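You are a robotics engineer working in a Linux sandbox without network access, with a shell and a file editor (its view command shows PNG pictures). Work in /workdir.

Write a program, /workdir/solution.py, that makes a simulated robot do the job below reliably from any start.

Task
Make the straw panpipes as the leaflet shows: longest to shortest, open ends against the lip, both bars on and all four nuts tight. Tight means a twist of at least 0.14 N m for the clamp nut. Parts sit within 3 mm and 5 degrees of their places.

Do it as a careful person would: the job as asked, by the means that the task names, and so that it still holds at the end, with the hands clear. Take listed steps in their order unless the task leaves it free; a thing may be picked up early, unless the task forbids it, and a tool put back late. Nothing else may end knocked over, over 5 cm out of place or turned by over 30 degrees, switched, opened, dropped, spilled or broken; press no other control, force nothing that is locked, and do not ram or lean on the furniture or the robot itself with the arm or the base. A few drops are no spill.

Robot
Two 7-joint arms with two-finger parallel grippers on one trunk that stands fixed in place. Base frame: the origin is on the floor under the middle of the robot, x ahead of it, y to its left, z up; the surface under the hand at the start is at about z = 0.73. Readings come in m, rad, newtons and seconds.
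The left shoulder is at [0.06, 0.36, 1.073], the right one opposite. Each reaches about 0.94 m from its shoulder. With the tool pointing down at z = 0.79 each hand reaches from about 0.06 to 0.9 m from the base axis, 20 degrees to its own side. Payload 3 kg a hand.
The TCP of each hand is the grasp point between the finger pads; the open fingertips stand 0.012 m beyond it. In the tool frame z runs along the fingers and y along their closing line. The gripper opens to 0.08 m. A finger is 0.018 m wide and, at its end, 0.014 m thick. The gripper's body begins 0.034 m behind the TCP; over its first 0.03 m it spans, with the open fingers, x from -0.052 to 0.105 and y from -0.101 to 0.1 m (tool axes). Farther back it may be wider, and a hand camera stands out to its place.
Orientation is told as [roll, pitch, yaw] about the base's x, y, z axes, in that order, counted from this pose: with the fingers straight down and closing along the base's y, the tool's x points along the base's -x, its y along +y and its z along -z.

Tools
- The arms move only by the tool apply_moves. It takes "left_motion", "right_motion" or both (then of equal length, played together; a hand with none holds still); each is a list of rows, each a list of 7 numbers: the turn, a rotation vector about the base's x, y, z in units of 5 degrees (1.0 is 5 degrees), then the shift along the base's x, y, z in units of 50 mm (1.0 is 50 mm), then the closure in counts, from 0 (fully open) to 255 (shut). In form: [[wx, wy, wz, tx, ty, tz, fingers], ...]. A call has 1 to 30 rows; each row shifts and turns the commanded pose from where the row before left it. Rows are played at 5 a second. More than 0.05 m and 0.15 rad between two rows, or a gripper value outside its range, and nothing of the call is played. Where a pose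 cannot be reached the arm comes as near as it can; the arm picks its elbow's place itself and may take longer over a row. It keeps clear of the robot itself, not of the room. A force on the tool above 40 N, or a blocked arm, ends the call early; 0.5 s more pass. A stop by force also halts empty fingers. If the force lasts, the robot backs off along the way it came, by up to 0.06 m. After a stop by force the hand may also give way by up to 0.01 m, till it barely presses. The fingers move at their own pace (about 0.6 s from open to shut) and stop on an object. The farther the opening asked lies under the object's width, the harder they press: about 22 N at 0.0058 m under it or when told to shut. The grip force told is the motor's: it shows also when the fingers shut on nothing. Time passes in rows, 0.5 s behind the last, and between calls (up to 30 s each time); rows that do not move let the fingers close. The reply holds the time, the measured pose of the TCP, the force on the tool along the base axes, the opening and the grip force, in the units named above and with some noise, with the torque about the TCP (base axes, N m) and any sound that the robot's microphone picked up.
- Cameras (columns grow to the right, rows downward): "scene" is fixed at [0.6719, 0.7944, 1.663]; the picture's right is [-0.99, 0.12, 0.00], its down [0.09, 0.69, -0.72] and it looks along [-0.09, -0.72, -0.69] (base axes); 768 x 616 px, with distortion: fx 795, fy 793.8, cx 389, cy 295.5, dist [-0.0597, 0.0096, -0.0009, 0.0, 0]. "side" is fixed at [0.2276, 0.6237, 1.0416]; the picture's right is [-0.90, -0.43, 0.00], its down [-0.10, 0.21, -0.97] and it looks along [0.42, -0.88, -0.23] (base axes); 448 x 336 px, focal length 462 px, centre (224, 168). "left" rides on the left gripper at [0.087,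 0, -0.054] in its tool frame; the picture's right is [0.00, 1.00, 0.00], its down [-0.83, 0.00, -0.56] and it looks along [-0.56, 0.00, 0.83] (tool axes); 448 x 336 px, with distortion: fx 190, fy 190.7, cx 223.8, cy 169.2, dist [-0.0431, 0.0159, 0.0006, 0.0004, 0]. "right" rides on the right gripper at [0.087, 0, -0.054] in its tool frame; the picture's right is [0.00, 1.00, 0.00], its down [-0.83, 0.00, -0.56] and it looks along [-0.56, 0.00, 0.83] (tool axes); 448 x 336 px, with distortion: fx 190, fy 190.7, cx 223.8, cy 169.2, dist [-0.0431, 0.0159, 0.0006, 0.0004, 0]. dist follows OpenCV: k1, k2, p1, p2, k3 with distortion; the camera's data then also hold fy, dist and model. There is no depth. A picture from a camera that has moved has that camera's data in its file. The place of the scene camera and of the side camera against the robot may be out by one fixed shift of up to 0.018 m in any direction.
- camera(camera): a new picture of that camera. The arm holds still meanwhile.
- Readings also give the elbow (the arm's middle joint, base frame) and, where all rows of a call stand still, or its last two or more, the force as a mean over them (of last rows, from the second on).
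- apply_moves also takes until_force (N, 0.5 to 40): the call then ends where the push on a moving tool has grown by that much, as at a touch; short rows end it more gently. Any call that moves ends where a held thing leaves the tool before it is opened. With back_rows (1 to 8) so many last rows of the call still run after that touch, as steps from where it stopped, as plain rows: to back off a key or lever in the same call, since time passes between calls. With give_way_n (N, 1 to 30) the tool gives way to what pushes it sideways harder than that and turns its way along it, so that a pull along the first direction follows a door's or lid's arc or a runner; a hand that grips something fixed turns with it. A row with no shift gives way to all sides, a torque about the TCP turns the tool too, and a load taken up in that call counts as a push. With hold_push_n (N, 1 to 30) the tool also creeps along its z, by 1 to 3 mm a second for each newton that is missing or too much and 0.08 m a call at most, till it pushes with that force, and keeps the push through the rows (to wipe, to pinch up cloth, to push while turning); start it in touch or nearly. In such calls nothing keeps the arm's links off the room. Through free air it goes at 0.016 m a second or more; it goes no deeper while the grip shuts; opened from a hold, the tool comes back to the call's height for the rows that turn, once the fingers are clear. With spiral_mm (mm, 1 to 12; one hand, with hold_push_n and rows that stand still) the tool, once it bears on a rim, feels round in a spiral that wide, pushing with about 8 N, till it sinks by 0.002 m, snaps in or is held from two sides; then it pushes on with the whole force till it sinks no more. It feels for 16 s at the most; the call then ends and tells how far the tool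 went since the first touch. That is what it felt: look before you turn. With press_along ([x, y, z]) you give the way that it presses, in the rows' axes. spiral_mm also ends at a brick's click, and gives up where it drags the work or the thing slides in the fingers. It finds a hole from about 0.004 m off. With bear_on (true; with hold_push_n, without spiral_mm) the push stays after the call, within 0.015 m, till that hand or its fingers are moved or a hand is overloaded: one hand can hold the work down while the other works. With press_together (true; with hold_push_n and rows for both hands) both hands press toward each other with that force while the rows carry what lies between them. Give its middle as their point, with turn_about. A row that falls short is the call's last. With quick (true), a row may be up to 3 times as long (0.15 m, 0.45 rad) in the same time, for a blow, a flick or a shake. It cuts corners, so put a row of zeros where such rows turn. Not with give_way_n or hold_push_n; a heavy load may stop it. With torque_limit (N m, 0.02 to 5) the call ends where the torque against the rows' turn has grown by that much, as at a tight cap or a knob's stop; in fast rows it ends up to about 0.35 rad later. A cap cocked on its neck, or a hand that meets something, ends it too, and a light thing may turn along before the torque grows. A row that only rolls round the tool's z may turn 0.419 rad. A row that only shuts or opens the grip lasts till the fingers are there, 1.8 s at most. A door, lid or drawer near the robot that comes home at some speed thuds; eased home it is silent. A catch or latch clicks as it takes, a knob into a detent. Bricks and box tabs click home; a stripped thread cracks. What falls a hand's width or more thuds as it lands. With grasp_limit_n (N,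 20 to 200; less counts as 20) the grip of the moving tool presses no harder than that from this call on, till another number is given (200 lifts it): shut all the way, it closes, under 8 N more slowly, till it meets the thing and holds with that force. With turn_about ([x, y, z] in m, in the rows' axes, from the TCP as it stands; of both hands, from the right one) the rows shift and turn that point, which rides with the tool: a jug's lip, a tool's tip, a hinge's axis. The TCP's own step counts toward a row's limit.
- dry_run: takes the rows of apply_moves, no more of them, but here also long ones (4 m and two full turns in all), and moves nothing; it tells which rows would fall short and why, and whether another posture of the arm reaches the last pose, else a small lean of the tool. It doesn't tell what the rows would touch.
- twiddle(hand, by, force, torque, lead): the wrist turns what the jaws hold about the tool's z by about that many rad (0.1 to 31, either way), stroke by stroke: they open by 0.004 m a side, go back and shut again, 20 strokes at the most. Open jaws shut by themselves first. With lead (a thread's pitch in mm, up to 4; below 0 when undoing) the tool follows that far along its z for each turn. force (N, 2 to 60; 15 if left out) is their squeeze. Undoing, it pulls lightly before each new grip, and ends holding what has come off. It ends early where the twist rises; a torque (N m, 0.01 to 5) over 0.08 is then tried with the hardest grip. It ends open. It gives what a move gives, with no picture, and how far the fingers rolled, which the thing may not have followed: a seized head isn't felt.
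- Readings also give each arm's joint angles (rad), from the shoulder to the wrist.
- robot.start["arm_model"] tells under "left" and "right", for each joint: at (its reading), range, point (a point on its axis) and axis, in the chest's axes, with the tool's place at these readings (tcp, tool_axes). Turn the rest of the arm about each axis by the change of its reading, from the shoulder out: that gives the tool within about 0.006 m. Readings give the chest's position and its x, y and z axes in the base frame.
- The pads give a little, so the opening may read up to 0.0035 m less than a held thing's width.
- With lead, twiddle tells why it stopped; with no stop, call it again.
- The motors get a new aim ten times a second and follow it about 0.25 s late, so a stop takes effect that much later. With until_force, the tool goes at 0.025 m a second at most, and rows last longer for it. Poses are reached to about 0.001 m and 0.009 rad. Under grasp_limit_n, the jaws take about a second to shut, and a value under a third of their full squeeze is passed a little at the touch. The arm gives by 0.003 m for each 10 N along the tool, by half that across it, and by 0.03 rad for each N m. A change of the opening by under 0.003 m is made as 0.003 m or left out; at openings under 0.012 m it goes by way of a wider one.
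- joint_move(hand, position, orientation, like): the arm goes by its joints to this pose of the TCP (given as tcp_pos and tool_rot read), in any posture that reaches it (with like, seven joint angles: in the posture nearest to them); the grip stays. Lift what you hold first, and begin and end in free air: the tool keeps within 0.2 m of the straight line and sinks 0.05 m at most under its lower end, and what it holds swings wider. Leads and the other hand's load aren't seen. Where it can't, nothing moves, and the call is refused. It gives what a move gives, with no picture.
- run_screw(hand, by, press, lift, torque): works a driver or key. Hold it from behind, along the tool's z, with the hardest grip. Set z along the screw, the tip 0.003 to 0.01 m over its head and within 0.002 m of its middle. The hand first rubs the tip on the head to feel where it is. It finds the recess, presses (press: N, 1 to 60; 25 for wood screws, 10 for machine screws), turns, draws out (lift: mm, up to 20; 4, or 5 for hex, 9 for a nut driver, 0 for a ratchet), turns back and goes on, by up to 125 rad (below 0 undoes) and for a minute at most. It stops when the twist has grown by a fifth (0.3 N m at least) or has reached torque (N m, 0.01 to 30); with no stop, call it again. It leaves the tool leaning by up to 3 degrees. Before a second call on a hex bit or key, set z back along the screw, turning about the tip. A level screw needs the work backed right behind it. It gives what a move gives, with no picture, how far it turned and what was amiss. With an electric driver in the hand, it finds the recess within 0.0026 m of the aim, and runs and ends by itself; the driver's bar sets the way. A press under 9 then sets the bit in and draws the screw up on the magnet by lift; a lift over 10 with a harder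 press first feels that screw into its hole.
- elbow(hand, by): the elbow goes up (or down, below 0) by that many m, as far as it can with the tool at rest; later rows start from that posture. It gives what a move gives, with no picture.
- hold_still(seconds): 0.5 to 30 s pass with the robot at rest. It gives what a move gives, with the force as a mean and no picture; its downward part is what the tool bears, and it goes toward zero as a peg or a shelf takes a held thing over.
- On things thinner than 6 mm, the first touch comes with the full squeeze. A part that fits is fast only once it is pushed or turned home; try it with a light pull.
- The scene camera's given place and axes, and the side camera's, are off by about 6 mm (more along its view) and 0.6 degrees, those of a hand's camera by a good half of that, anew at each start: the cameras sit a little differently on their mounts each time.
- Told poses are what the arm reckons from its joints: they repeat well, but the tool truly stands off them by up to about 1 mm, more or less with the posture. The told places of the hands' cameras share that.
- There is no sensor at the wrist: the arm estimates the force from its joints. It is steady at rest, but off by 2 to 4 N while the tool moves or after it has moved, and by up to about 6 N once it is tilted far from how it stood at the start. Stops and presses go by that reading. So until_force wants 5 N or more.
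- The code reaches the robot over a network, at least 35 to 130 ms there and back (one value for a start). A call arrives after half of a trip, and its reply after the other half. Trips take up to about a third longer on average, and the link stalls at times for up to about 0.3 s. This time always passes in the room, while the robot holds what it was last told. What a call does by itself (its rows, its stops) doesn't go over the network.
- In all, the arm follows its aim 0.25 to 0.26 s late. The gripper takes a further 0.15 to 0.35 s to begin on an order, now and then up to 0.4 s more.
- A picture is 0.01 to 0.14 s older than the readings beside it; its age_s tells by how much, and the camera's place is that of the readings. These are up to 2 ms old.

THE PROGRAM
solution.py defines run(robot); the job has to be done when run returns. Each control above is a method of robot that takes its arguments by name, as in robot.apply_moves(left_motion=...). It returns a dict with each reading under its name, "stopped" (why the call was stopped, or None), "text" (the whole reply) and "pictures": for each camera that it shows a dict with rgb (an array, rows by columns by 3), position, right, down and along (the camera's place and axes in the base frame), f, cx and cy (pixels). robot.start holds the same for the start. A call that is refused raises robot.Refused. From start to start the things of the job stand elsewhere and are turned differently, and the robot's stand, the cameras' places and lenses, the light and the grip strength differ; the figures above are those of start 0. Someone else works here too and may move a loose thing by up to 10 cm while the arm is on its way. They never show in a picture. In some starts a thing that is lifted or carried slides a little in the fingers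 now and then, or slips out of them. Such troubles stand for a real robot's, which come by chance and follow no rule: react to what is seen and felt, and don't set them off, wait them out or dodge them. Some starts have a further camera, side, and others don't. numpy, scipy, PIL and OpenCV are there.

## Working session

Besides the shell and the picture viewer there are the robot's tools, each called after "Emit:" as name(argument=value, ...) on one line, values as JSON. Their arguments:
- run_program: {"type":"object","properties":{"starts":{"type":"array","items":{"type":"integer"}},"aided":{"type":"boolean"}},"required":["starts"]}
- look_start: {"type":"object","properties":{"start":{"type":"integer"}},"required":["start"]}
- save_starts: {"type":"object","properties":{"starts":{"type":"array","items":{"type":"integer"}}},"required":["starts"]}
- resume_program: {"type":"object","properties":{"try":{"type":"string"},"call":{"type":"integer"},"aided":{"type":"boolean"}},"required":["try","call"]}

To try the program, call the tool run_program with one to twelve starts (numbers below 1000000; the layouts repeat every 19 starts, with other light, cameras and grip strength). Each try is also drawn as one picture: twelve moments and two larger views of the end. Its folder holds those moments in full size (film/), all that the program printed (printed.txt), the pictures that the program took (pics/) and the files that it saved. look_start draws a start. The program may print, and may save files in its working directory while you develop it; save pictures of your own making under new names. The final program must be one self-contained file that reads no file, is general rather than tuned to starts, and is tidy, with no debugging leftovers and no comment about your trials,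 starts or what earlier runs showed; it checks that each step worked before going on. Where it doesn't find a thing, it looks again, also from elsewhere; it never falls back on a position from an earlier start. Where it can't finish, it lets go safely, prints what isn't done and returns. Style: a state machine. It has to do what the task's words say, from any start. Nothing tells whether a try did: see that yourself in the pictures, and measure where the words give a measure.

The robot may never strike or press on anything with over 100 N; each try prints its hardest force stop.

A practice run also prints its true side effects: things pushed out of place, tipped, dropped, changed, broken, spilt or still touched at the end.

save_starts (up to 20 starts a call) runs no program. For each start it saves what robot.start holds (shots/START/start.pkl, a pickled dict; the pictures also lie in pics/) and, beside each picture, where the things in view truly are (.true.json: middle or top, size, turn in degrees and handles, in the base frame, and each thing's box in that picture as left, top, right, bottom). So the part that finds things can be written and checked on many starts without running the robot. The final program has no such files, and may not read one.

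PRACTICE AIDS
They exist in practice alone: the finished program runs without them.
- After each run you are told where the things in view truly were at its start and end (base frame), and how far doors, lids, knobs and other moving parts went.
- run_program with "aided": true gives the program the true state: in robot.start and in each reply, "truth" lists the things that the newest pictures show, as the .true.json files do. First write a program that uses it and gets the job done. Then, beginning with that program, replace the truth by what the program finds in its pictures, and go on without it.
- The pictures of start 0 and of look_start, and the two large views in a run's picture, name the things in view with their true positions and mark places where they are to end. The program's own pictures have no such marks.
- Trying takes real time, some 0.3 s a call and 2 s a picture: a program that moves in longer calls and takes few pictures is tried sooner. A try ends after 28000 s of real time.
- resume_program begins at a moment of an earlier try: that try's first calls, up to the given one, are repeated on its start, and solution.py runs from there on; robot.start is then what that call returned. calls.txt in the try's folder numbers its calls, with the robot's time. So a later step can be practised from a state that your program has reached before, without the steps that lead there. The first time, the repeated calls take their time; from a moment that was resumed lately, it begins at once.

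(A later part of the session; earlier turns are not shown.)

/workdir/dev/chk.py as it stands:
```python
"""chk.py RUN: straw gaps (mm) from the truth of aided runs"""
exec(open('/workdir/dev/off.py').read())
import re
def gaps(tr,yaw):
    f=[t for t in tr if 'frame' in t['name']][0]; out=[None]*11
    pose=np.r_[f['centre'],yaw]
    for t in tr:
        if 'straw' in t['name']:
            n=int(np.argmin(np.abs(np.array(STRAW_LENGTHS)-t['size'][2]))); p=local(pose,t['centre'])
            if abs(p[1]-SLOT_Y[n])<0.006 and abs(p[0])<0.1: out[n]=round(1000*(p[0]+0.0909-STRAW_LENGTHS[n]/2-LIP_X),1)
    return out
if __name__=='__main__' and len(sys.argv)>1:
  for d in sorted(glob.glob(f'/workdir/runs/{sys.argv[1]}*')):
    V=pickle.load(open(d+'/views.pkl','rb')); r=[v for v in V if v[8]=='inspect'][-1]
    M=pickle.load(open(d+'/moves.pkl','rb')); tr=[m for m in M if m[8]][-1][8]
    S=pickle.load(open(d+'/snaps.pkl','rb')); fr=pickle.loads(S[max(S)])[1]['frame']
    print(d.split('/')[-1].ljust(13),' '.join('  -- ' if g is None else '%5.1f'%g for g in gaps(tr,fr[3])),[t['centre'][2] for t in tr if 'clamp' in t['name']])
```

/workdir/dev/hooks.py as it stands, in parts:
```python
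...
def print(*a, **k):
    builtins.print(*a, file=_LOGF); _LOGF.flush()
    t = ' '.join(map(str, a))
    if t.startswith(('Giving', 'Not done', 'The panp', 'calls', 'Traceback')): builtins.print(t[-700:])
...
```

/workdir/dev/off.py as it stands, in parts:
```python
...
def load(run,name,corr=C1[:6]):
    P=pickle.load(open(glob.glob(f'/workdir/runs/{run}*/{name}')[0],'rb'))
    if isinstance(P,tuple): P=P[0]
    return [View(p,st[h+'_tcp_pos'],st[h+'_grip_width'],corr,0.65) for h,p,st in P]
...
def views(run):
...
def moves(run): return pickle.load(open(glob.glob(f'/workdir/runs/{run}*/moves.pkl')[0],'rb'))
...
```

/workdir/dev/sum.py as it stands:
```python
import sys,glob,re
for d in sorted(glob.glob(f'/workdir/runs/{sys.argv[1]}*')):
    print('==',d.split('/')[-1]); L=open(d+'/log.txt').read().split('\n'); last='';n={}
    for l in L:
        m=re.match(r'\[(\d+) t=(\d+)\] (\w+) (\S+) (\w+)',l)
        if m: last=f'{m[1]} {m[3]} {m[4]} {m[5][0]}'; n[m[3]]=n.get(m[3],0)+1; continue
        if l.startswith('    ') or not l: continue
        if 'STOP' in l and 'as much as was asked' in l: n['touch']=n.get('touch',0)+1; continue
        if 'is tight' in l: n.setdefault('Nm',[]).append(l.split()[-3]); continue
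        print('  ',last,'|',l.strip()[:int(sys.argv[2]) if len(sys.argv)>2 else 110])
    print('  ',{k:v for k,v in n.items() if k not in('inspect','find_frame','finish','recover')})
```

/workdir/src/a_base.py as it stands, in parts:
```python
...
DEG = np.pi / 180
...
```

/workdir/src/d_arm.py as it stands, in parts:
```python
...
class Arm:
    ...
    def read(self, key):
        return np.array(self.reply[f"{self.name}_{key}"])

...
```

Emit:
run_program(starts=[38,42,44,45,47,48,50,51,52,53,55,56], aided=true)

```text
start 38: the program ran to its end; ended at 1390 s after 1095 calls; force stops 0; side effects: none; picture: runs/040_start38/film.png
truly, at the start (base frame, m): panpipe frame middle [0.723, -0.22, 0.752], turned -90.0 degrees; long straw pipe middle [0.652, -0.479, 0.75], turned -89.0 degrees; long straw pipe middle [0.644, 0.121, 0.75], turned -90.0 degrees; long straw pipe middle [0.631, -0.605, 0.75], turned -89.0 degrees; long straw pipe middle [0.628, 0.205, 0.75], turned -90.0 degrees; long straw pipe middle [0.619, 0.037, 0.75], turned -90.0 degrees; long straw pipe middle [0.608, -0.521, 0.749], turned -89.0 degrees; long straw pipe middle [0.604, -0.005, 0.75], turned -90.0 degrees; short straw pipe middle [0.601, 0.163, 0.75], turned -90.0 degrees; short straw pipe middle [0.592, -0.564, 0.75], turned -89.0 degrees; short straw pipe middle [0.59, 0.079, 0.75], turned -90.0 degrees; short straw pipe middle [0.582, -0.438, 0.75], turned -89.0 degrees; clamp bar middle [0.541, -0.22, 0.748], turned -88.0 degrees; clamp bar middle [0.585, -0.219, 0.748], turned -88.0 degrees; clamp nut middle [0.798, 0.025, 0.743], turned -90.0 degrees; clamp nut middle [0.824, -0.502, 0.738], turned -47.0 degrees
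truly, at the end (base frame, m): panpipe frame middle [0.683, -0.218, 0.752], turned -92.0 degrees; long straw pipe middle [0.721, -0.099, 0.748], turned -92.0 degrees; long straw pipe middle [0.709, -0.123, 0.748], turned -92.0 degrees; long straw pipe middle [0.697, -0.147, 0.748], turned -92.0 degrees; long straw pipe middle [0.691, -0.17, 0.748], turned -92.0 degrees; long straw pipe middle [0.681, -0.194, 0.748], turned -92.0 degrees; long straw pipe middle [0.673, -0.218, 0.748], turned -92.0 degrees; long straw pipe middle [0.665, -0.241, 0.748], turned -92.0 degrees; short straw pipe middle [0.661, -0.266, 0.748], turned 9.0 degrees; short straw pipe middle [0.654, -0.289, 0.748], turned -92.0 degrees; short straw pipe middle [0.648, -0.313, 0.748], turned -92.0 degrees; short straw pipe middle [0.645, -0.337, 0.748], turned -92.0 degrees; clamp bar middle [0.622, -0.216, 0.759], turned -92.0 degrees; clamp bar middle [0.716, -0.219, 0.759], turned -110.0 degrees; clamp nut middle [0.626, -0.068, 0.771], turned -138.0 degrees; clamp nut middle [0.617, -0.364, 0.771], turned -26.0 degrees
The panpipes are finished.
calls 1095 t 1389.6 cpu 63

start 42: the program ran to its end; ended at 1265 s after 1014 calls; force stops 0; side effects: none; picture: runs/040_start42/film.png
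truly, at the start (base frame, m): panpipe frame middle [0.724, -0.22, 0.752], turned -90.0 degrees; long straw pipe middle [0.661, -0.49, 0.75], turned -95.0 degrees; long straw pipe middle [0.643, 0.121, 0.75], turned -90.0 degrees; long straw pipe middle [0.627, -0.613, 0.75], turned -95.0 degrees; long straw pipe middle [0.628, 0.205, 0.75], turned -90.0 degrees; long straw pipe middle [0.619, 0.037, 0.75], turned -90.0 degrees; long straw pipe middle [0.613, -0.528, 0.749], turned -95.0 degrees; long straw pipe middle [0.604, -0.005, 0.75], turned -90.0 degrees; short straw pipe middle [0.6, 0.163, 0.75], turned -90.0 degrees; short straw pipe middle [0.593, -0.568, 0.75], turned -95.0 degrees; short straw pipe middle [0.589, 0.079, 0.75], turned -90.0 degrees; short straw pipe middle [0.596, -0.442, 0.75], turned -95.0 degrees; clamp bar middle [0.53, -0.227, 0.748], turned -86.0 degrees; clamp bar middle [0.574, -0.224, 0.748], turned -86.0 degrees; clamp nut middle [0.758, 0.044, 0.743], turned 16.0 degrees; clamp nut middle [0.804, -0.49, 0.743], turned -95.0 degrees
truly, at the end (base frame, m): panpipe frame middle [0.682, -0.217, 0.752], turned -91.0 degrees; long straw pipe middle [0.718, -0.097, 0.748], turned -91.0 degrees; long straw pipe middle [0.707, -0.121, 0.748], turned -91.0 degrees; long straw pipe middle [0.694, -0.145, 0.748], turned -91.0 degrees; long straw pipe middle [0.69, -0.169, 0.748], turned -91.0 degrees; long straw pipe middle [0.681, -0.193, 0.748], turned -91.0 degrees; long straw pipe middle [0.672, -0.216, 0.748], turned -91.0 degrees; long straw pipe middle [0.664, -0.24, 0.748], turned -91.0 degrees; short straw pipe middle [0.66, -0.264, 0.748], turned 11.0 degrees; short straw pipe middle [0.654, -0.288, 0.748], turned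 -91.0 degrees; short straw pipe middle [0.648, -0.312, 0.748], turned -91.0 degrees; short straw pipe middle [0.645, -0.336, 0.748], turned 26.0 degrees; clamp bar middle [0.621, -0.216, 0.759], turned -91.0 degrees; clamp bar middle [0.715, -0.218, 0.759], turned -109.0 degrees; clamp nut middle [0.768, -0.07, 0.771], turned -14.0 degrees; clamp nut middle [0.618, -0.364, 0.771], turned -115.0 degrees
The panpipes are finished.
calls 1014 t 1264.5 cpu 58

start 44: the program ran to its end; ended at 1297 s after 1039 calls; force stops 0; side effects: none; picture: runs/040_start44/film.png
truly, at the start (base frame, m): panpipe frame middle [0.723, -0.22, 0.752], turned -90.0 degrees; long straw pipe middle [0.656, -0.477, 0.75], turned -90.0 degrees; long straw pipe middle [0.644, 0.121, 0.75], turned -90.0 degrees; long straw pipe middle [0.633, -0.603, 0.75], turned -90.0 degrees; long straw pipe middle [0.628, 0.205, 0.75], turned -90.0 degrees; long straw pipe middle [0.619, 0.037, 0.75], turned -90.0 degrees; long straw pipe middle [0.612, -0.519, 0.749], turned -90.0 degrees; long straw pipe middle [0.604, -0.005, 0.75], turned -90.0 degrees; short straw pipe middle [0.601, 0.163, 0.75], turned -90.0 degrees; short straw pipe middle [0.595, -0.561, 0.75], turned -90.0 degrees; short straw pipe middle [0.59, 0.079, 0.75], turned -90.0 degrees; short straw pipe middle [0.587, -0.435, 0.75], turned -90.0 degrees; clamp bar middle [0.538, -0.219, 0.748], turned -90.0 degrees; clamp bar middle [0.582, -0.219, 0.748], turned -90.0 degrees; clamp nut middle [0.714, 0.001, 0.743], turned -51.0 degrees; clamp nut middle [0.798, -0.465, 0.743], turned -90.0 degrees
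truly, at the end (base frame, m): panpipe frame middle [0.684, -0.219, 0.752], turned -91.0 degrees; long straw pipe middle [0.72, -0.1, 0.748], turned -91.0 degrees; long straw pipe middle [0.708, -0.124, 0.748], turned -91.0 degrees; long straw pipe middle [0.698, -0.148, 0.748], turned -91.0 degrees; long straw pipe middle [0.692, -0.172, 0.748], turned -91.0 degrees; long straw pipe middle [0.683, -0.195, 0.748], turned -91.0 degrees; long straw pipe middle [0.674, -0.219, 0.748], turned -91.0 degrees; long straw pipe middle [0.666, -0.243, 0.748], turned -91.0 degrees; short straw pipe middle [0.663, -0.267, 0.748], turned -91.0 degrees; short straw pipe middle [0.657, -0.291, 0.748], turned -91.0 degrees; short straw pipe middle [0.651, -0.315, 0.748], turned -91.0 degrees; short straw pipe middle [0.648, -0.339, 0.748], turned -91.0 degrees; clamp bar middle [0.623, -0.219, 0.759], turned -91.0 degrees; clamp bar middle [0.717, -0.219, 0.759], turned -110.0 degrees; clamp nut middle [0.77, -0.073, 0.771], turned -48.0 degrees; clamp nut middle [0.62, -0.366, 0.771], turned -107.0 degrees
The panpipes are finished.
calls 1039 t 1297.2 cpu 58

start 45: the program ran to its end; ended at 1227 s after 1026 calls; force stops 0; side effects: none; picture: runs/040_start45/film.png
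truly, at the start (base frame, m): panpipe frame middle [0.724, -0.32, 0.752], turned -90.0 degrees; long straw pipe middle [0.653, -0.583, 0.75], turned -89.0 degrees; long straw pipe middle [0.643, 0.021, 0.75], turned -90.0 degrees; long straw pipe middle [0.632, -0.709, 0.75], turned -89.0 degrees; long straw pipe middle [0.628, 0.105, 0.75], turned -90.0 degrees; long straw pipe middle [0.619, -0.063, 0.75], turned -90.0 degrees; long straw pipe middle [0.61, -0.625, 0.749], turned -89.0 degrees; long straw pipe middle [0.604, -0.105, 0.75], turned -90.0 degrees; short straw pipe middle [0.6, 0.063, 0.75], turned -90.0 degrees; short straw pipe middle [0.593, -0.668, 0.75], turned -89.0 degrees; short straw pipe middle [0.59, -0.021, 0.75], turned -90.0 degrees; short straw pipe middle [0.584, -0.542, 0.75], turned -89.0 degrees; clamp bar middle [0.543, -0.319, 0.748], turned -90.0 degrees; clamp bar middle [0.587, -0.319, 0.748], turned -90.0 degrees; clamp nut middle [0.809, -0.064, 0.743], turned 77.0 degrees; clamp nut middle [0.806, -0.537, 0.743], turned 40.0 degrees
truly, at the end (base frame, m): panpipe frame middle [0.683, -0.32, 0.752], turned -92.0 degrees; long straw pipe middle [0.721, -0.202, 0.748], turned -92.0 degrees; long straw pipe middle [0.709, -0.225, 0.748], turned -92.0 degrees; long straw pipe middle [0.697, -0.248, 0.748], turned -92.0 degrees; long straw pipe middle [0.692, -0.273, 0.748], turned -92.0 degrees; long straw pipe middle [0.682, -0.296, 0.748], turned -92.0 degrees; long straw pipe middle [0.673, -0.32, 0.748], turned -92.0 degrees; long straw pipe middle [0.665, -0.343, 0.748], turned -92.0 degrees; short straw pipe middle [0.66, -0.367, 0.748], turned -93.0 degrees; short straw pipe middle [0.653, -0.391, 0.748], turned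 -92.0 degrees; short straw pipe middle [0.647, -0.415, 0.748], turned -92.0 degrees; short straw pipe middle [0.645, -0.439, 0.748], turned -92.0 degrees; clamp bar middle [0.622, -0.318, 0.759], turned -92.0 degrees; clamp bar middle [0.717, -0.322, 0.759], turned -110.0 degrees; clamp nut middle [0.627, -0.17, 0.771], turned 80.0 degrees; clamp nut middle [0.616, -0.466, 0.771], turned 15.0 degrees
The panpipes are finished.
calls 1026 t 1227.4 cpu 66

start 47: the program ran to its end; ended at 1239 s after 920 calls; force stops 0; side effects: none; picture: runs/040_start47/film.png
truly, at the start (base frame, m): panpipe frame middle [0.724, -0.22, 0.752], turned -90.0 degrees; long straw pipe middle [0.656, -0.477, 0.75], turned -90.0 degrees; long straw pipe middle [0.643, 0.121, 0.75], turned -90.0 degrees; long straw pipe middle [0.633, -0.603, 0.75], turned -90.0 degrees; long straw pipe middle [0.628, 0.205, 0.75], turned -90.0 degrees; long straw pipe middle [0.619, 0.037, 0.75], turned -90.0 degrees; long straw pipe middle [0.612, -0.519, 0.749], turned -90.0 degrees; long straw pipe middle [0.604, -0.005, 0.75], turned -90.0 degrees; short straw pipe middle [0.6, 0.163, 0.75], turned -90.0 degrees; short straw pipe middle [0.595, -0.561, 0.75], turned -90.0 degrees; short straw pipe middle [0.589, 0.079, 0.75], turned -90.0 degrees; short straw pipe middle [0.587, -0.435, 0.75], turned -90.0 degrees; clamp bar middle [0.526, -0.224, 0.748], turned -89.0 degrees; clamp bar middle [0.57, -0.223, 0.748], turned -89.0 degrees; clamp nut middle [0.786, 0.041, 0.743], turned 144.0 degrees; clamp nut middle [0.727, -0.433, 0.743], turned 117.0 degrees
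truly, at the end (base frame, m): panpipe frame middle [0.685, -0.22, 0.752], turned -92.0 degrees; long straw pipe middle [0.723, -0.102, 0.748], turned -92.0 degrees; long straw pipe middle [0.71, -0.125, 0.748], turned -92.0 degrees; long straw pipe middle [0.699, -0.149, 0.748], turned -92.0 degrees; long straw pipe middle [0.693, -0.173, 0.748], turned -92.0 degrees; long straw pipe middle [0.683, -0.196, 0.748], turned -92.0 degrees; long straw pipe middle [0.675, -0.22, 0.748], turned -92.0 degrees; long straw pipe middle [0.667, -0.244, 0.748], turned -92.0 degrees; short straw pipe middle [0.662, -0.268, 0.748], turned -92.0 degrees; short straw pipe middle [0.655, -0.291, 0.748], turned -92.0 degrees; short straw pipe middle [0.65, -0.315, 0.748], turned 88.0 degrees; short straw pipe middle [0.647, -0.339, 0.748], turned -91.0 degrees; clamp bar middle [0.624, -0.218, 0.759], turned -92.0 degrees; clamp bar middle [0.718, -0.221, 0.759], turned -110.0 degrees; clamp nut middle [0.773, -0.075, 0.771], turned 106.0 degrees; clamp nut middle [0.664, -0.368, 0.771], turned -176.0 degrees
The panpipes are finished.
calls 920 t 1238.8 cpu 56

start 48: the program ran to its end; ended at 1672 s after 1142 calls; force stops 0; side effects: none; picture: runs/040_start48/film.png
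truly, at the start (base frame, m): panpipe frame middle [0.773, -0.22, 0.752], turned -90.0 degrees; long straw pipe middle [0.71, -0.506, 0.75], turned -90.0 degrees; long straw pipe middle [0.694, 0.121, 0.75], turned -90.0 degrees; long straw pipe middle [0.686, -0.631, 0.75], turned -90.0 degrees; long straw pipe middle [0.678, 0.205, 0.75], turned -90.0 degrees; long straw pipe middle [0.669, 0.037, 0.75], turned -90.0 degrees; long straw pipe middle [0.666, -0.547, 0.749], turned -90.0 degrees; long straw pipe middle [0.654, -0.005, 0.75], turned -90.0 degrees; short straw pipe middle [0.651, 0.163, 0.75], turned -90.0 degrees; short straw pipe middle [0.648, -0.589, 0.75], turned -90.0 degrees; short straw pipe middle [0.64, 0.079, 0.75], turned -90.0 degrees; short straw pipe middle [0.641, -0.463, 0.75], turned -90.0 degrees; clamp bar middle [0.592, -0.224, 0.748], turned -91.0 degrees; clamp bar middle [0.636, -0.224, 0.748], turned -91.0 degrees; clamp nut middle [0.789, 0.051, 0.743], turned 61.0 degrees; clamp nut middle [0.852, -0.494, 0.743], turned -90.0 degrees
truly, at the end (base frame, m): panpipe frame middle [0.739, -0.221, 0.752], turned -93.0 degrees; long straw pipe middle [0.778, -0.103, 0.748], turned -93.0 degrees; long straw pipe middle [0.765, -0.127, 0.748], turned -93.0 degrees; long straw pipe middle [0.754, -0.15, 0.748], turned -93.0 degrees; long straw pipe middle [0.747, -0.174, 0.748], turned -93.0 degrees; long straw pipe middle [0.737, -0.197, 0.748], turned -93.0 degrees; long straw pipe middle [0.729, -0.221, 0.748], turned -93.0 degrees; long straw pipe middle [0.72, -0.245, 0.748], turned -93.0 degrees; short straw pipe middle [0.715, -0.269, 0.748], turned -93.0 degrees; short straw pipe middle [0.708, -0.292, 0.748], turned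 -93.0 degrees; short straw pipe middle [0.702, -0.316, 0.748], turned -93.0 degrees; short straw pipe middle [0.699, -0.34, 0.748], turned -93.0 degrees; clamp bar middle [0.677, -0.219, 0.759], turned -93.0 degrees; clamp bar middle [0.771, -0.224, 0.759], turned -112.0 degrees; clamp nut middle [0.829, -0.078, 0.771], turned 25.0 degrees; clamp nut middle [0.67, -0.366, 0.771], turned -151.0 degrees
The panpipes are finished.
calls 1142 t 1671.9 cpu 64

start 50: the program ran to its end; ended at 1440 s after 1123 calls; force stops 0; side effects: none; picture: runs/040_start50/film.png
truly, at the start (base frame, m): panpipe frame middle [0.724, -0.17, 0.752], turned -90.0 degrees; long straw pipe middle [0.656, -0.427, 0.75], turned -90.0 degrees; long straw pipe middle [0.643, 0.171, 0.75], turned -90.0 degrees; long straw pipe middle [0.633, -0.553, 0.75], turned -90.0 degrees; long straw pipe middle [0.628, 0.255, 0.75], turned -90.0 degrees; long straw pipe middle [0.619, 0.087, 0.75], turned -90.0 degrees; long straw pipe middle [0.612, -0.469, 0.749], turned -90.0 degrees; long straw pipe middle [0.604, 0.045, 0.75], turned -90.0 degrees; short straw pipe middle [0.6, 0.213, 0.75], turned -90.0 degrees; short straw pipe middle [0.595, -0.511, 0.75], turned -90.0 degrees; short straw pipe middle [0.589, 0.129, 0.75], turned -90.0 degrees; short straw pipe middle [0.587, -0.385, 0.75], turned -90.0 degrees; clamp bar middle [0.533, -0.17, 0.748], turned -90.0 degrees; clamp bar middle [0.577, -0.17, 0.748], turned -90.0 degrees; clamp nut middle [0.837, 0.08, 0.74], turned -82.0 degrees; clamp nut middle [0.781, -0.386, 0.743], turned 12.0 degrees
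truly, at the end (base frame, m): panpipe frame middle [0.682, -0.167, 0.752], turned -92.0 degrees; long straw pipe middle [0.721, -0.049, 0.748], turned -93.0 degrees; long straw pipe middle [0.709, -0.072, 0.748], turned -93.0 degrees; long straw pipe middle [0.697, -0.096, 0.748], turned -93.0 degrees; long straw pipe middle [0.691, -0.119, 0.748], turned -93.0 degrees; long straw pipe middle [0.68, -0.143, 0.748], turned -92.0 degrees; long straw pipe middle [0.672, -0.166, 0.748], turned -93.0 degrees; long straw pipe middle [0.664, -0.19, 0.748], turned -92.0 degrees; short straw pipe middle [0.66, -0.214, 0.748], turned -93.0 degrees; short straw pipe middle [0.653, -0.237, 0.748], turned -92.0 degrees; short straw pipe middle [0.646, -0.261, 0.748], turned -92.0 degrees; short straw pipe middle [0.642, -0.285, 0.748], turned -92.0 degrees; clamp bar middle [0.62, -0.165, 0.759], turned -92.0 degrees; clamp bar middle [0.715, -0.169, 0.759], turned -111.0 degrees; clamp nut middle [0.627, -0.016, 0.771], turned -82.0 degrees; clamp nut middle [0.614, -0.312, 0.771], turned -5.0 degrees
The panpipes are finished.
calls 1123 t 1439.6 cpu 61

start 51: the program ran to its end; ended at 1289 s after 1024 calls; force stops 0; side effects: none; picture: runs/040_start51/film.png
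truly, at the start (base frame, m): panpipe frame middle [0.723, -0.32, 0.752], turned -90.0 degrees; long straw pipe middle [0.656, -0.577, 0.75], turned -90.0 degrees; long straw pipe middle [0.644, 0.021, 0.75], turned -90.0 degrees; long straw pipe middle [0.633, -0.703, 0.75], turned -90.0 degrees; long straw pipe middle [0.628, 0.105, 0.75], turned -90.0 degrees; long straw pipe middle [0.619, -0.063, 0.75], turned -90.0 degrees; long straw pipe middle [0.612, -0.619, 0.749], turned -90.0 degrees; long straw pipe middle [0.604, -0.105, 0.75], turned -90.0 degrees; short straw pipe middle [0.601, 0.063, 0.75], turned -90.0 degrees; short straw pipe middle [0.595, -0.661, 0.75], turned -90.0 degrees; short straw pipe middle [0.59, -0.021, 0.75], turned -90.0 degrees; short straw pipe middle [0.587, -0.535, 0.75], turned -90.0 degrees; clamp bar middle [0.542, -0.319, 0.748], turned -90.0 degrees; clamp bar middle [0.586, -0.318, 0.748], turned -90.0 degrees; clamp nut middle [0.827, -0.077, 0.738], turned -14.0 degrees; clamp nut middle [0.802, -0.549, 0.743], turned 135.0 degrees
truly, at the end (base frame, m): panpipe frame middle [0.695, -0.322, 0.752], turned -96.0 degrees; long straw pipe middle [0.74, -0.206, 0.748], turned -96.0 degrees; long straw pipe middle [0.726, -0.229, 0.748], turned -96.0 degrees; long straw pipe middle [0.713, -0.251, 0.748], turned -96.0 degrees; long straw pipe middle [0.707, -0.275, 0.748], turned -96.0 degrees; long straw pipe middle [0.695, -0.298, 0.748], turned -96.0 degrees; long straw pipe middle [0.686, -0.321, 0.748], turned -96.0 degrees; long straw pipe middle [0.676, -0.344, 0.748], turned -95.0 degrees; short straw pipe middle [0.67, -0.368, 0.748], turned -96.0 degrees; short straw pipe middle [0.661, -0.391, 0.748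], turned -95.0 degrees; short straw pipe middle [0.654, -0.414, 0.748], turned -95.0 degrees; short straw pipe middle [0.649, -0.438, 0.748], turned -96.0 degrees; clamp bar middle [0.634, -0.317, 0.759], turned -95.0 degrees; clamp bar middle [0.729, -0.325, 0.759], turned -114.0 degrees; clamp nut middle [0.649, -0.169, 0.771], turned 15.0 degrees; clamp nut middle [0.665, -0.468, 0.771], turned 100.0 degrees
The panpipes are finished.
calls 1024 t 1288.8 cpu 62

start 52: the program ran to its end; ended at 1288 s after 1032 calls; force stops 0; side effects: none; picture: runs/040_start52/film.png
truly, at the start (base frame, m): panpipe frame middle [0.723, -0.288, 0.752], turned -90.0 degrees; long straw pipe middle [0.654, -0.558, 0.75], turned -87.0 degrees; long straw pipe middle [0.643, 0.071, 0.75], turned -90.0 degrees; long straw pipe middle [0.637, -0.685, 0.75], turned -87.0 degrees; long straw pipe middle [0.628, 0.155, 0.75], turned -90.0 degrees; long straw pipe middle [0.619, -0.013, 0.75], turned -90.0 degrees; long straw pipe middle [0.612, -0.603, 0.749], turned -87.0 degrees; long straw pipe middle [0.604, -0.055, 0.75], turned -90.0 degrees; short straw pipe middle [0.6, 0.113, 0.75], turned -90.0 degrees; short straw pipe middle [0.597, -0.645, 0.75], turned -87.0 degrees; short straw pipe middle [0.589, 0.029, 0.75], turned -90.0 degrees; short straw pipe middle [0.583, -0.52, 0.75], turned -87.0 degrees; clamp bar middle [0.533, -0.263, 0.748], turned -90.0 degrees; clamp bar middle [0.577, -0.263, 0.748], turned -90.0 degrees; clamp nut middle [0.807, -0.006, 0.743], turned -104.0 degrees; clamp nut middle [0.791, -0.571, 0.743], turned 5.0 degrees
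truly, at the end (base frame, m): panpipe frame middle [0.689, -0.286, 0.752], turned -93.0 degrees; long straw pipe middle [0.731, -0.169, 0.748], turned -93.0 degrees; long straw pipe middle [0.717, -0.192, 0.748], turned -94.0 degrees; long straw pipe middle [0.706, -0.216, 0.748], turned -93.0 degrees; long straw pipe middle [0.7, -0.239, 0.748], turned -93.0 degrees; long straw pipe middle [0.689, -0.263, 0.748], turned -94.0 degrees; long straw pipe middle [0.679, -0.286, 0.748], turned -93.0 degrees; long straw pipe middle [0.671, -0.31, 0.748], turned -93.0 degrees; short straw pipe middle [0.666, -0.334, 0.748], turned -94.0 degrees; short straw pipe middle [0.659, -0.356, 0.748], turned -93.0 degrees; short straw pipe middle [0.652, -0.38, 0.748], turned -93.0 degrees; short straw pipe middle [0.647, -0.404, 0.748], turned -93.0 degrees; clamp bar middle [0.629, -0.283, 0.759], turned -93.0 degrees; clamp bar middle [0.722, -0.288, 0.759], turned -112.0 degrees; clamp nut middle [0.637, -0.135, 0.771], turned -102.0 degrees; clamp nut middle [0.619, -0.431, 0.771], turned -23.0 degrees
The panpipes are finished.
calls 1032 t 1287.5 cpu 60

start 53: the program ran to its end; ended at 1569 s after 1222 calls; force stops 0; side effects: none; picture: runs/040_start53/film.png
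truly, at the start (base frame, m): panpipe frame middle [0.723, -0.22, 0.752], turned -90.0 degrees; long straw pipe middle [0.656, -0.477, 0.75], turned -90.0 degrees; long straw pipe middle [0.644, 0.121, 0.75], turned -90.0 degrees; long straw pipe middle [0.633, -0.603, 0.75], turned -90.0 degrees; long straw pipe middle [0.628, 0.205, 0.75], turned -90.0 degrees; long straw pipe middle [0.619, 0.037, 0.75], turned -90.0 degrees; long straw pipe middle [0.612, -0.519, 0.749], turned -90.0 degrees; long straw pipe middle [0.604, -0.005, 0.75], turned -90.0 degrees; short straw pipe middle [0.601, 0.163, 0.75], turned -90.0 degrees; short straw pipe middle [0.595, -0.561, 0.75], turned -90.0 degrees; short straw pipe middle [0.59, 0.079, 0.75], turned -90.0 degrees; short straw pipe middle [0.587, -0.435, 0.75], turned -90.0 degrees; clamp bar middle [0.54, -0.225, 0.748], turned -90.0 degrees; clamp bar middle [0.584, -0.225, 0.748], turned -90.0 degrees; clamp nut middle [0.783, 0.009, 0.743], turned 170.0 degrees; clamp nut middle [0.758, -0.43, 0.743], turned 88.0 degrees
truly, at the end (base frame, m): panpipe frame middle [0.688, -0.222, 0.752], turned -93.0 degrees; long straw pipe middle [0.728, -0.104, 0.748], turned -93.0 degrees; long straw pipe middle [0.715, -0.128, 0.748], turned -93.0 degrees; long straw pipe middle [0.704, -0.151, 0.748], turned -93.0 degrees; long straw pipe middle [0.697, -0.175, 0.748], turned -93.0 degrees; long straw pipe middle [0.688, -0.199, 0.748], turned -93.0 degrees; long straw pipe middle [0.677, -0.222, 0.748], turned -93.0 degrees; long straw pipe middle [0.67, -0.245, 0.748], turned -93.0 degrees; short straw pipe middle [0.664, -0.269, 0.748], turned -93.0 degrees; short straw pipe middle [0.657, -0.293, 0.748], turned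 -93.0 degrees; short straw pipe middle [0.651, -0.317, 0.748], turned -93.0 degrees; short straw pipe middle [0.647, -0.34, 0.748], turned -93.0 degrees; clamp bar middle [0.627, -0.218, 0.759], turned -93.0 degrees; clamp bar middle [0.721, -0.224, 0.759], turned -112.0 degrees; clamp nut middle [0.634, -0.071, 0.771], turned 115.0 degrees; clamp nut middle [0.619, -0.367, 0.771], turned 71.0 degrees
The panpipes are finished.
calls 1222 t 1568.8 cpu 66

start 55: the program ran to its end; ended at 1560 s after 1240 calls; force stops 0; side effects: none; picture: runs/040_start55/film.png
truly, at the start (base frame, m): panpipe frame middle [0.724, -0.22, 0.752], turned -90.0 degrees; long straw pipe middle [0.656, -0.477, 0.75], turned -90.0 degrees; long straw pipe middle [0.643, 0.121, 0.75], turned -90.0 degrees; long straw pipe middle [0.633, -0.603, 0.75], turned -90.0 degrees; long straw pipe middle [0.628, 0.205, 0.75], turned -90.0 degrees; long straw pipe middle [0.619, 0.037, 0.75], turned -90.0 degrees; long straw pipe middle [0.612, -0.519, 0.749], turned -90.0 degrees; long straw pipe middle [0.604, -0.005, 0.75], turned -90.0 degrees; short straw pipe middle [0.6, 0.163, 0.75], turned -90.0 degrees; short straw pipe middle [0.595, -0.561, 0.75], turned -90.0 degrees; short straw pipe middle [0.589, 0.079, 0.75], turned -90.0 degrees; short straw pipe middle [0.587, -0.435, 0.75], turned -90.0 degrees; clamp bar middle [0.533, -0.22, 0.748], turned -90.0 degrees; clamp bar middle [0.577, -0.22, 0.748], turned -90.0 degrees; clamp nut middle [0.764, 0.015, 0.743], turned 116.0 degrees; clamp nut middle [0.811, -0.452, 0.743], turned 151.0 degrees
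truly, at the end (base frame, m): panpipe frame middle [0.681, -0.22, 0.752], turned -91.0 degrees; long straw pipe middle [0.717, -0.101, 0.748], turned -91.0 degrees; long straw pipe middle [0.705, -0.125, 0.748], turned -91.0 degrees; long straw pipe middle [0.693, -0.149, 0.748], turned -91.0 degrees; long straw pipe middle [0.689, -0.172, 0.748], turned -91.0 degrees; long straw pipe middle [0.678, -0.196, 0.748], turned -91.0 degrees; long straw pipe middle [0.67, -0.22, 0.748], turned -91.0 degrees; long straw pipe middle [0.663, -0.244, 0.748], turned -91.0 degrees; short straw pipe middle [0.659, -0.268, 0.748], turned -91.0 degrees; short straw pipe middle [0.652, -0.292, 0.748], turned -91.0 degrees; short straw pipe middle [0.647, -0.316, 0.748], turned -91.0 degrees; short straw pipe middle [0.644, -0.34, 0.748], turned -91.0 degrees; clamp bar middle [0.62, -0.218, 0.759], turned -91.0 degrees; clamp bar middle [0.714, -0.22, 0.759], turned -110.0 degrees; clamp nut middle [0.767, -0.074, 0.771], turned 124.0 degrees; clamp nut middle [0.662, -0.368, 0.771], turned 138.0 degrees
The panpipes are finished.
calls 1240 t 1559.5 cpu 66

start 56: the program ran to its end; ended at 1512 s after 1133 calls; force stops 0; side effects: none; picture: runs/040_start56/film.png
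truly, at the start (base frame, m): panpipe frame middle [0.773, -0.12, 0.752], turned -90.0 degrees; long straw pipe middle [0.706, -0.377, 0.75], turned -90.0 degrees; long straw pipe middle [0.693, 0.221, 0.75], turned -90.0 degrees; long straw pipe middle [0.683, -0.503, 0.75], turned -90.0 degrees; long straw pipe middle [0.678, 0.305, 0.75], turned -90.0 degrees; long straw pipe middle [0.669, 0.137, 0.75], turned -90.0 degrees; long straw pipe middle [0.662, -0.419, 0.749], turned -90.0 degrees; long straw pipe middle [0.654, 0.095, 0.75], turned -90.0 degrees; short straw pipe middle [0.65, 0.263, 0.75], turned -90.0 degrees; short straw pipe middle [0.645, -0.461, 0.75], turned -90.0 degrees; short straw pipe middle [0.639, 0.179, 0.75], turned -90.0 degrees; short straw pipe middle [0.637, -0.335, 0.75], turned -90.0 degrees; clamp bar middle [0.586, -0.116, 0.748], turned -92.0 degrees; clamp bar middle [0.63, -0.118, 0.748], turned -92.0 degrees; clamp nut middle [0.817, 0.107, 0.743], turned 41.0 degrees; clamp nut middle [0.834, -0.33, 0.743], turned -147.0 degrees
truly, at the end (base frame, m): panpipe frame middle [0.728, -0.118, 0.752], turned -93.0 degrees; long straw pipe middle [0.767, 0.001, 0.748], turned -93.0 degrees; long straw pipe middle [0.754, -0.023, 0.748], turned -92.0 degrees; long straw pipe middle [0.743, -0.047, 0.748], turned -92.0 degrees; long straw pipe middle [0.737, -0.07, 0.748], turned -92.0 degrees; long straw pipe middle [0.727, -0.094, 0.748], turned -93.0 degrees; long straw pipe middle [0.718, -0.118, 0.748], turned -93.0 degrees; long straw pipe middle [0.71, -0.141, 0.748], turned -93.0 degrees; short straw pipe middle [0.705, -0.165, 0.748], turned -92.0 degrees; short straw pipe middle [0.698, -0.189, 0.748], turned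 -92.0 degrees; short straw pipe middle [0.692, -0.213, 0.748], turned -93.0 degrees; short straw pipe middle [0.689, -0.236, 0.748], turned -92.0 degrees; clamp bar middle [0.667, -0.115, 0.759], turned -92.0 degrees; clamp bar middle [0.762, -0.12, 0.759], turned -111.0 degrees; clamp nut middle [0.818, 0.026, 0.771], turned -42.0 degrees; clamp nut middle [0.66, -0.263, 0.771], turned -165.0 degrees
The panpipes are finished.
calls 1133 t 1511.7 cpu 62
```

```bash
cd /workdir; python3 dev/chk.py 040; python3 dev/sum.py 040 100
```

```text
040_start38     0.6   1.3   0.5   0.2  -0.1   0.6   0.3   0.5   0.2  -0.1   0.1 [0.759, 0.759, 0.771, 0.771]
040_start42     0.0   1.4  -0.6   0.8   1.2   0.6  -0.0  -0.1   0.3  -0.3  -0.3 [0.759, 0.759, 0.771, 0.771]
040_start44     0.0   0.4   1.3   0.8   1.2   0.6   0.0   0.9   1.4   0.8   0.7 [0.759, 0.759, 0.771, 0.771]
040_start45    -0.3   0.6  -0.1   0.8   0.7   0.6   0.5  -0.1  -0.2  -0.3   1.0 [0.759, 0.759, 0.771, 0.771]
040_start47     0.4   0.2   0.4   0.1  -0.1   0.6   0.3  -0.4  -0.7   0.0   0.3 [0.759, 0.759, 0.771, 0.771]
040_start48    -0.8  -0.6   0.1  -0.7  -0.6   0.6  -0.2  -0.5  -0.3  -0.2   0.5 [0.759, 0.759, 0.771, 0.771]
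040_start50     0.5   1.4   0.9   0.7  -0.3   0.6   0.5   0.9   0.8  -0.3  -0.8 [0.759, 0.759, 0.771, 0.771]
040_start51    -0.2   0.1  -0.3   1.1   0.3   1.5   0.8   0.6  -0.2   0.1  -0.1 [0.759, 0.759, 0.771, 0.771]
040_start52     1.5   0.8   1.7   2.0   1.3   0.6   1.0   0.8   1.1   0.4  -0.7 [0.759, 0.759, 0.771, 0.771]
040_start53     0.3   0.5   1.1   0.3   1.5  -0.4   0.7  -0.6  -0.4  -0.3  -0.6 [0.759, 0.759, 0.771, 0.771]
040_start55    -0.2   0.2  -0.8   0.7  -0.9  -0.4   0.1   0.0  -0.5  -0.0  -0.0 [0.759, 0.759, 0.771, 0.771]
040_start56    -0.3  -0.2   0.4   0.4   0.5   0.6   0.7   0.3   0.4   0.5   1.0 [0.759, 0.759, 0.771, 0.771]
== 040_start38
   1094 finish None r | The panpipes are finished.
   1094 finish None r | calls 1095 t 1389.6 cpu 63
   {'draw_frame_in': 1, 'fetch_straw': 11, 'lay_straw': 11, 'seat_straw': 12, 'fetch_bar': 2, 'lay_bar': 2, 'fetch_nut': 5, 'start_nut': 4, 'run_nut_down': 4, 'set_nut_aside': 1, 'tighten_nut': 4, 'Nm': ['0.37', '0.32', '0.37', '0.33']}
== 040_start42
   1013 finish None r | The panpipes are finished.
   1013 finish None r | calls 1014 t 1264.5 cpu 58
   {'draw_frame_in': 1, 'fetch_straw': 11, 'lay_straw': 11, 'seat_straw': 13, 'fetch_bar': 2, 'lay_bar': 2, 'fetch_nut': 4, 'start_nut': 4, 'run_nut_down': 4, 'tighten_nut': 4, 'Nm': ['0.34', '0.47', '0.46', '0.37']}
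== 040_start44
   1038 finish None r | The panpipes are finished.
   1038 finish None r | calls 1039 t 1297.2 cpu 58
   {'draw_frame_in': 1, 'fetch_straw': 11, 'lay_straw': 11, 'seat_straw': 16, 'fetch_bar': 2, 'lay_bar': 2, 'fetch_nut': 4, 'start_nut': 4, 'run_nut_down': 4, 'tighten_nut': 4, 'Nm': ['0.29', '0.39', '0.30', '0.37'], 'square_frame': 1}
== 040_start45
   287 fetch_bar black r | STOP 298 stopped in row 5 (right hand): the held thing left the tool; the commanded pose is now the 
   287 fetch_bar black r | fetch_bar: the right hand was stopped: stopped in row 5 (right hand): the held thing left the tool; 
   1025 finish None r | The panpipes are finished.
   1025 finish None r | calls 1026 t 1227.4 cpu 66
   {'draw_frame_in': 1, 'fetch_straw': 11, 'lay_straw': 11, 'seat_straw': 13, 'fetch_bar': 3, 'lay_bar': 2, 'fetch_nut': 4, 'start_nut': 4, 'run_nut_down': 4, 'tighten_nut': 4, 'Nm': ['0.43', '0.43', '0.40', '0.40']}
== 040_start47
   919 finish None r | The panpipes are finished.
   919 finish None r | calls 920 t 1238.8 cpu 56
   {'draw_frame_in': 1, 'fetch_straw': 11, 'lay_straw': 11, 'seat_straw': 11, 'fetch_bar': 2, 'lay_bar': 2, 'fetch_nut': 5, 'start_nut': 4, 'run_nut_down': 4, 'set_nut_aside': 1, 'tighten_nut': 4, 'Nm': ['0.42', '0.42', '0.28', '0.43']}
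== 040_start48
   696 fetch_nut 3 r | fetch_nut: the fingers closed to 0 mm
   1141 finish None r | The panpipes are finished.
   1141 finish None r | calls 1142 t 1671.9 cpu 64
   {'draw_frame_in': 1, 'fetch_straw': 11, 'lay_straw': 11, 'seat_straw': 24, 'fetch_bar': 2, 'lay_bar': 2, 'fetch_nut': 8, 'start_nut': 5, 'run_nut_down': 4, 'set_nut_aside': 3, 'touch': 1, 'tighten_nut': 4, 'Nm': ['0.39', '0.18', '0.31', '0.53'], 'square_frame': 1}
== 040_start50
   1122 finish None r | The panpipes are finished.
   1122 finish None r | calls 1123 t 1439.6 cpu 61
   {'draw_frame_in': 1, 'fetch_straw': 11, 'lay_straw': 11, 'seat_straw': 15, 'fetch_bar': 2, 'lay_bar': 2, 'touch': 1, 'fetch_nut': 6, 'start_nut': 4, 'run_nut_down': 4, 'square_frame': 1, 'set_nut_aside': 2, 'tighten_nut': 7, 'Nm': ['0.37', '0.44', '0.34', '0.30']}
== 040_start51
   1023 finish None r | The panpipes are finished.
   1023 finish None r | calls 1024 t 1288.8 cpu 62
   {'draw_frame_in': 1, 'fetch_straw': 11, 'lay_straw': 11, 'seat_straw': 14, 'fetch_bar': 2, 'lay_bar': 2, 'fetch_nut': 6, 'start_nut': 4, 'run_nut_down': 4, 'set_nut_aside': 2, 'tighten_nut': 4, 'Nm': ['0.33', '0.34', '0.19', '0.40'], 'square_frame': 1}
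== 040_start52
   1031 finish None r | The panpipes are finished.
   1031 finish None r | calls 1032 t 1287.5 cpu 60
   {'draw_frame_in': 1, 'fetch_straw': 11, 'lay_straw': 11, 'seat_straw': 19, 'fetch_bar': 2, 'lay_bar': 2, 'fetch_nut': 4, 'start_nut': 4, 'run_nut_down': 4, 'square_frame': 1, 'tighten_nut': 4, 'Nm': ['0.40', '0.35', '0.39', '0.31']}
== 040_start53
   1221 finish None r | The panpipes are finished.
   1221 finish None r | calls 1222 t 1568.8 cpu 66
   {'draw_frame_in': 1, 'fetch_straw': 11, 'lay_straw': 11, 'seat_straw': 35, 'fetch_bar': 2, 'lay_bar': 2, 'fetch_nut': 4, 'start_nut': 4, 'run_nut_down': 4, 'square_frame': 1, 'tighten_nut': 4, 'Nm': ['0.45', '0.41', '0.19', '0.35']}
== 040_start55
   1239 finish None r | The panpipes are finished.
   1239 finish None r | calls 1240 t 1559.5 cpu 66
   {'draw_frame_in': 1, 'fetch_straw': 11, 'lay_straw': 11, 'seat_straw': 20, 'fetch_bar': 2, 'lay_bar': 2, 'touch': 1, 'fetch_nut': 5, 'start_nut': 4, 'run_nut_down': 4, 'square_frame': 2, 'set_nut_aside': 1, 'tighten_nut': 9, 'Nm': ['0.31', '0.36', '0.23', '0.34']}
== 040_start56
   345 fetch_nut 0 r | fetch_nut: the fingers closed to 0 mm
   1132 finish None r | The panpipes are finished.
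   1132 finish None r | calls 1133 t 1511.7 cpu 62
   {'draw_frame_in': 1, 'fetch_straw': 12, 'lay_straw': 11, 'seat_straw': 14, 'set_straw_aside': 1, 'fetch_bar': 2, 'lay_bar': 2, 'fetch_nut': 6, 'start_nut': 4, 'run_nut_down': 4, 'set_nut_aside': 1, 'tighten_nut': 4, 'Nm': ['0.38', '0.37', '0.44', '0.49']}
```

```bash
cd /workdir; cat > dev/seats.py <<'EOF'
import sys
runs=sys.argv[1:]; sys.argv=sys.argv[:1]
exec(open('/workdir/dev/chk.py').read())
for run in runs:
    print('==',run); d=glob.glob(f'/workdir/runs/{run}*')[0]
    V=pickle.load(open(d+'/views.pkl','rb')); S=pickle.load(open(d+'/snaps.pkl','rb')); K=sorted(S); out=[]
    for k in K:
        name,j=pickle.loads(S[k])[:2]
        if name!='seat_straw' or j['gaps'][j['part']]==0.006 and not j['bars_on'] and j['straws_laid']==j['part']: continue
        v=[v for v in V if v[0]<=k][-1]; g=gaps(v[10],j['frame'][3])[j['part']] if v[10] else None
        out.append('%d:#%d%s %.1f/%s'%(k,j['part'],'C' if any(j['tight']) else 'B' if j['bars_on'] else '',j['gaps'][j['part']]*1000,g))
    print('  '.join(out))
EOF
python3 dev/seats.py 040_start48 040_start53 040_start52 040_start55 040_start44
```

```text
== 040_start48
94:#2 2.9/3.6  100:#2 1.9/2.6  126:#3 5.3/5.2  132:#3 3.4/3.2  158:#3 2.2/2.2  204:#5 1.7/1.6  609:#0B 1.5/2.0  615:#1B 2.0/2.3  684:#9B 2.3/1.7  690:#10B 6.0/2.4  777:#10B 6.0/3.2  783:#9B 1.6/2.1  963:#10C 6.0/2.4
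== 040_start53
94:#2 4.5/5.2  100:#2 3.4/4.1  106:#2 2.6/3.2  152:#4 6.2/6.8  158:#4 5.0/5.8  164:#4 4.1/4.8  170:#4 3.0/3.8  217:#6 4.6/4.4  223:#6 3.5/3.4  229:#6 2.6/2.4  300:#9 6.7/6.6  306:#9 5.7/6.6  312:#9 4.4/4.6  318:#9 3.6/3.7  324:#9 3.1/3.7  486:#2B 2.2/3.1  492:#2B 1.8/2.1  498:#4B 2.0/2.8  504:#6B 2.0/1.4  510:#9B 1.6/1.4  648:#0B 1.4/1.8  834:#2C 1.5/1.6  840:#4C 1.3/2.3  846:#6C 2.0/1.9
== 040_start52
115:#3 2.4/2.9  247:#9 3.6/2.8  253:#9 2.7/2.8  259:#9 2.8/1.7  399:#9B 1.6/1.9  796:#3C 1.5/1.3  918:#9C 1.3/1.0  924:#10C 1.4/1.2
== 040_start55
1078:#0C 1.4/1.5  1084:#2C 1.4/1.8  1090:#4C 1.6/2.3  1096:#5C 1.8/2.6  1102:#6C 2.0/1.9  1108:#7C 1.9/1.6  1114:#8C 1.4/1.0  1120:#9C 2.0/2.4  1126:#10C 1.6/1.6
== 040_start44
219:#8 5.0/4.6  225:#8 3.6/3.6  231:#8 2.7/2.6  476:#7B 1.6/1.3  482:#0B 1.3/1.9
```

```bash
cd /workdir; cat > dev/tw.py <<'EOF'
import sys
runs=sys.argv[1:]; sys.argv=sys.argv[:1]
exec(open('/workdir/dev/off.py').read())
for run in runs:
    print('==',run); d=glob.glob(f'/workdir/runs/{run}*')[0]
    V=pickle.load(open(d+'/views.pkl','rb')); S=pickle.load(open(d+'/snaps.pkl','rb')); K=sorted(S); M=moves(run)
    for i,k in enumerate(K):
        name,j=pickle.loads(S[k])[:2]
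        if name!='tighten_nut': continue
        e=K[i+1]; s='%d stud %d: '%(k,j['part']); last=None
        for c,st,n,p,o,r,stp,rows,tr in M:
            if k<c<=e:
                if o==0 and abs(rows[2])>0.1: s+='%d '%round(100*r['torque'][2])
                if o!=0 and last==0: s+='| '
                last=o
        f2=pickle.loads(S[K[i+2]])[1]['frame'] if i+2<len(K) else None
        print(s[-170:] if len(s)<170 else s[:14]+'..'+s[-150:],'yaw %.1f'%((f2[3]-j['frame'][3])/DEG))
EOF
python3 dev/tw.py 040_start48 040_start51 040_start53 040_start55 040_start50
```

```text
== 040_start48
789 stud 0: -16 -9 0 7 2 2 2 15 15 1 3 4 11 6 13 9 4 -5 1 | 6 3 6 -7 -9 -2 -2 4 19 37 41 |  yaw -0.2
878 stud 1: 7 2 11 7 0 7 8 10 6 -3 2 1 3 8 | 7 12 -4 5 -3 -6 0 13 28 0 |  yaw -1.3
969 stud 2: 15 5 9 2 5 13 5 10 8 9 -4 -2 2 3 3 12 | 4 8 0 -3 5 1 -2 24 36 |  yaw -1.9
1048 stud 3: -16 -14 -10 -5 -16 -13 -4 -4 -8 9 14 18 22 23 25 24 14 13 | 9 1 3 0 -10 -12 0 6 3 20 26 11 38 52 |  yaw 0.0
== 040_start51
608 stud 0: -20 -14 -19 -19 -11 -21 -26 -13 -15 -10 -18 -5 -13 -11 | -9 -1 -3 -21 -17 -16 -26 -22 -15 -1 3 -7 -12 -3 0 7 5 23 15 18 10 |  yaw -2.2
715 stud 1: -24 -26 -20 -15 -18 -27 -14 -18 -9 -28 -19 -8 -1 -1 | -16 -4 -22 1 -6 -2 -29 -8 -10 -6 -7 -5 11 6 21 15 |  yaw 0.0
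804 stud 2: -10 -5 -7 -30 -20 -16 -34 -22 -14 -14 -14 -7 -10 -13 | -15 -23 -21 -12 6 -12 2 24 2 -1 -3 -3 0 6 1 1 6 13 16 0 -7 7 4 38 | 8 |  yaw -4.7
934 stud 3: 0 -5 -8 -20 -12 -3 -15 -25 -19 -24 -24 -10 -6 -19 | -9 -1 -21 -15 -21 -18 -20 -4 14 18 -1 3 28 14 35 34 |  yaw -0.2
== 040_start53
729 stud 0: 19 8 -10 -4 12 -5 -1 11 7 1 -9 1 6 -8 7 16 11 -6 -4 7 -6 | -2 6 2 1 -3 -8 12 -4 9 -5 -3 4 25 19 24 33 47 |  yaw -0.2
852 stud 1: 16 17 1 -4 7 6 -2 10 3 0 2 -5 15 -9 8 -1 -2 -1 4 7 0 -2 3 16 1 2 -11 -4 | 0 2 -6 -5 13 -3 3 -3 0 8 12 1 19 19 26 19 37 28 |  yaw -0.2
973 stud 2: 5 2 -7 3 -7 -17 -6 -11 -7 7 15 2 13 6 -8 -8 | 5 -2 -3 -15 4 5 -6 -1 8 15 28 26 11 29 14 32 28 | 20 20 21 11 15 4 13 3 -3 1 23 |  yaw -1.6
1095 stud 3: -1 -4 -15 -13 -12 5 2 2 8 12 3 -10 -12 2 0 4 -5 | -7 -6 2 -19 -14 -2 2 5 -13 -3 17 19 11 37 21 33 | 15 16 5 10 20 17 4 7 -15 -7 15 30 31 |  yaw -0.2
== 040_start55
633 stud 0: -8 -7 7 8 4 -6 -6 -7 -6 2 2 -13 -15 -8 -10 -1 0 -1 -9 -12 -6 3 7 13 0 5 | 1 4 -1 1 3 1 -4 -2 -4 1 8 10 7 13 16 14 7 17 21 |  yaw -2.1
752 stud 1: 7 -3 -8 2 -3 -2 -1 7 6 -2 -5 -8 -4 -2 | -2 0 -5 -7 2 25 7 19 24 26 18 24 11 20 16 18 18 13 2 16 34 37 |  yaw -0.2
853 stud 2: -1 -12 |  yaw -0.1
881 stud 2: -2 |  yaw -0.0
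907 stud 2: 7 |  yaw -0.1
933 stud 2: -11 |  yaw 0.1
959 stud 2: 3 |  yaw -0.0
985 stud 2: -11 -4 -8 -1 -1 2 6 4 -2 -11 -7 -7 -16 -12 2 4 5 0 0 -1 | 9 7 13 16 11 3 7 0 |  yaw -2.7
1132 stud 3: 7 -4 -1 -8 7 4 -9 -11 -14 -24 -10 -3 -4 6 9 15 6 8 2 7 0 -2 | -4 -8 0 -8 -6 1 4 3 11 29 15 16 23 18 14 31 32 |  yaw -0.1
== 040_start50
654 stud 0: 0 0 2 -5 6 2 -2 4 12 6 12 12 2 -3 -11 -6 -4 0 | 4 -3 18 8 10 14 6 17 21 20 25 13 39 34 |  yaw -0.2
747 stud 1: 1 -5 6 -6 -4 3 10 2 -8 0 1 3 -2 0 | 2 -5 3 2 18 11 19 39 34 54 46 |  yaw -0.1
832 stud 2: 4 4 |  yaw -0.0
860 stud 2: 6 -2 |  yaw -0.2
894 stud 2: 4 12 |  yaw 0.0
934 stud 2: 7 6 0 12 15 9 11 12 19 6 2 4 11 4 12 12 4 3 -13 -7 -2 2 -6 10 14 | 20 17 21 25 31 |  yaw -0.2
1023 stud 3: 2 3 13 6 -3 3 -2 -8 11 -3 10 5 -1 1 | -7 5 3 14 21 26 16 21 17 21 22 19 23 26 12 2 8 18 27 35 36 |  yaw -0.2
```

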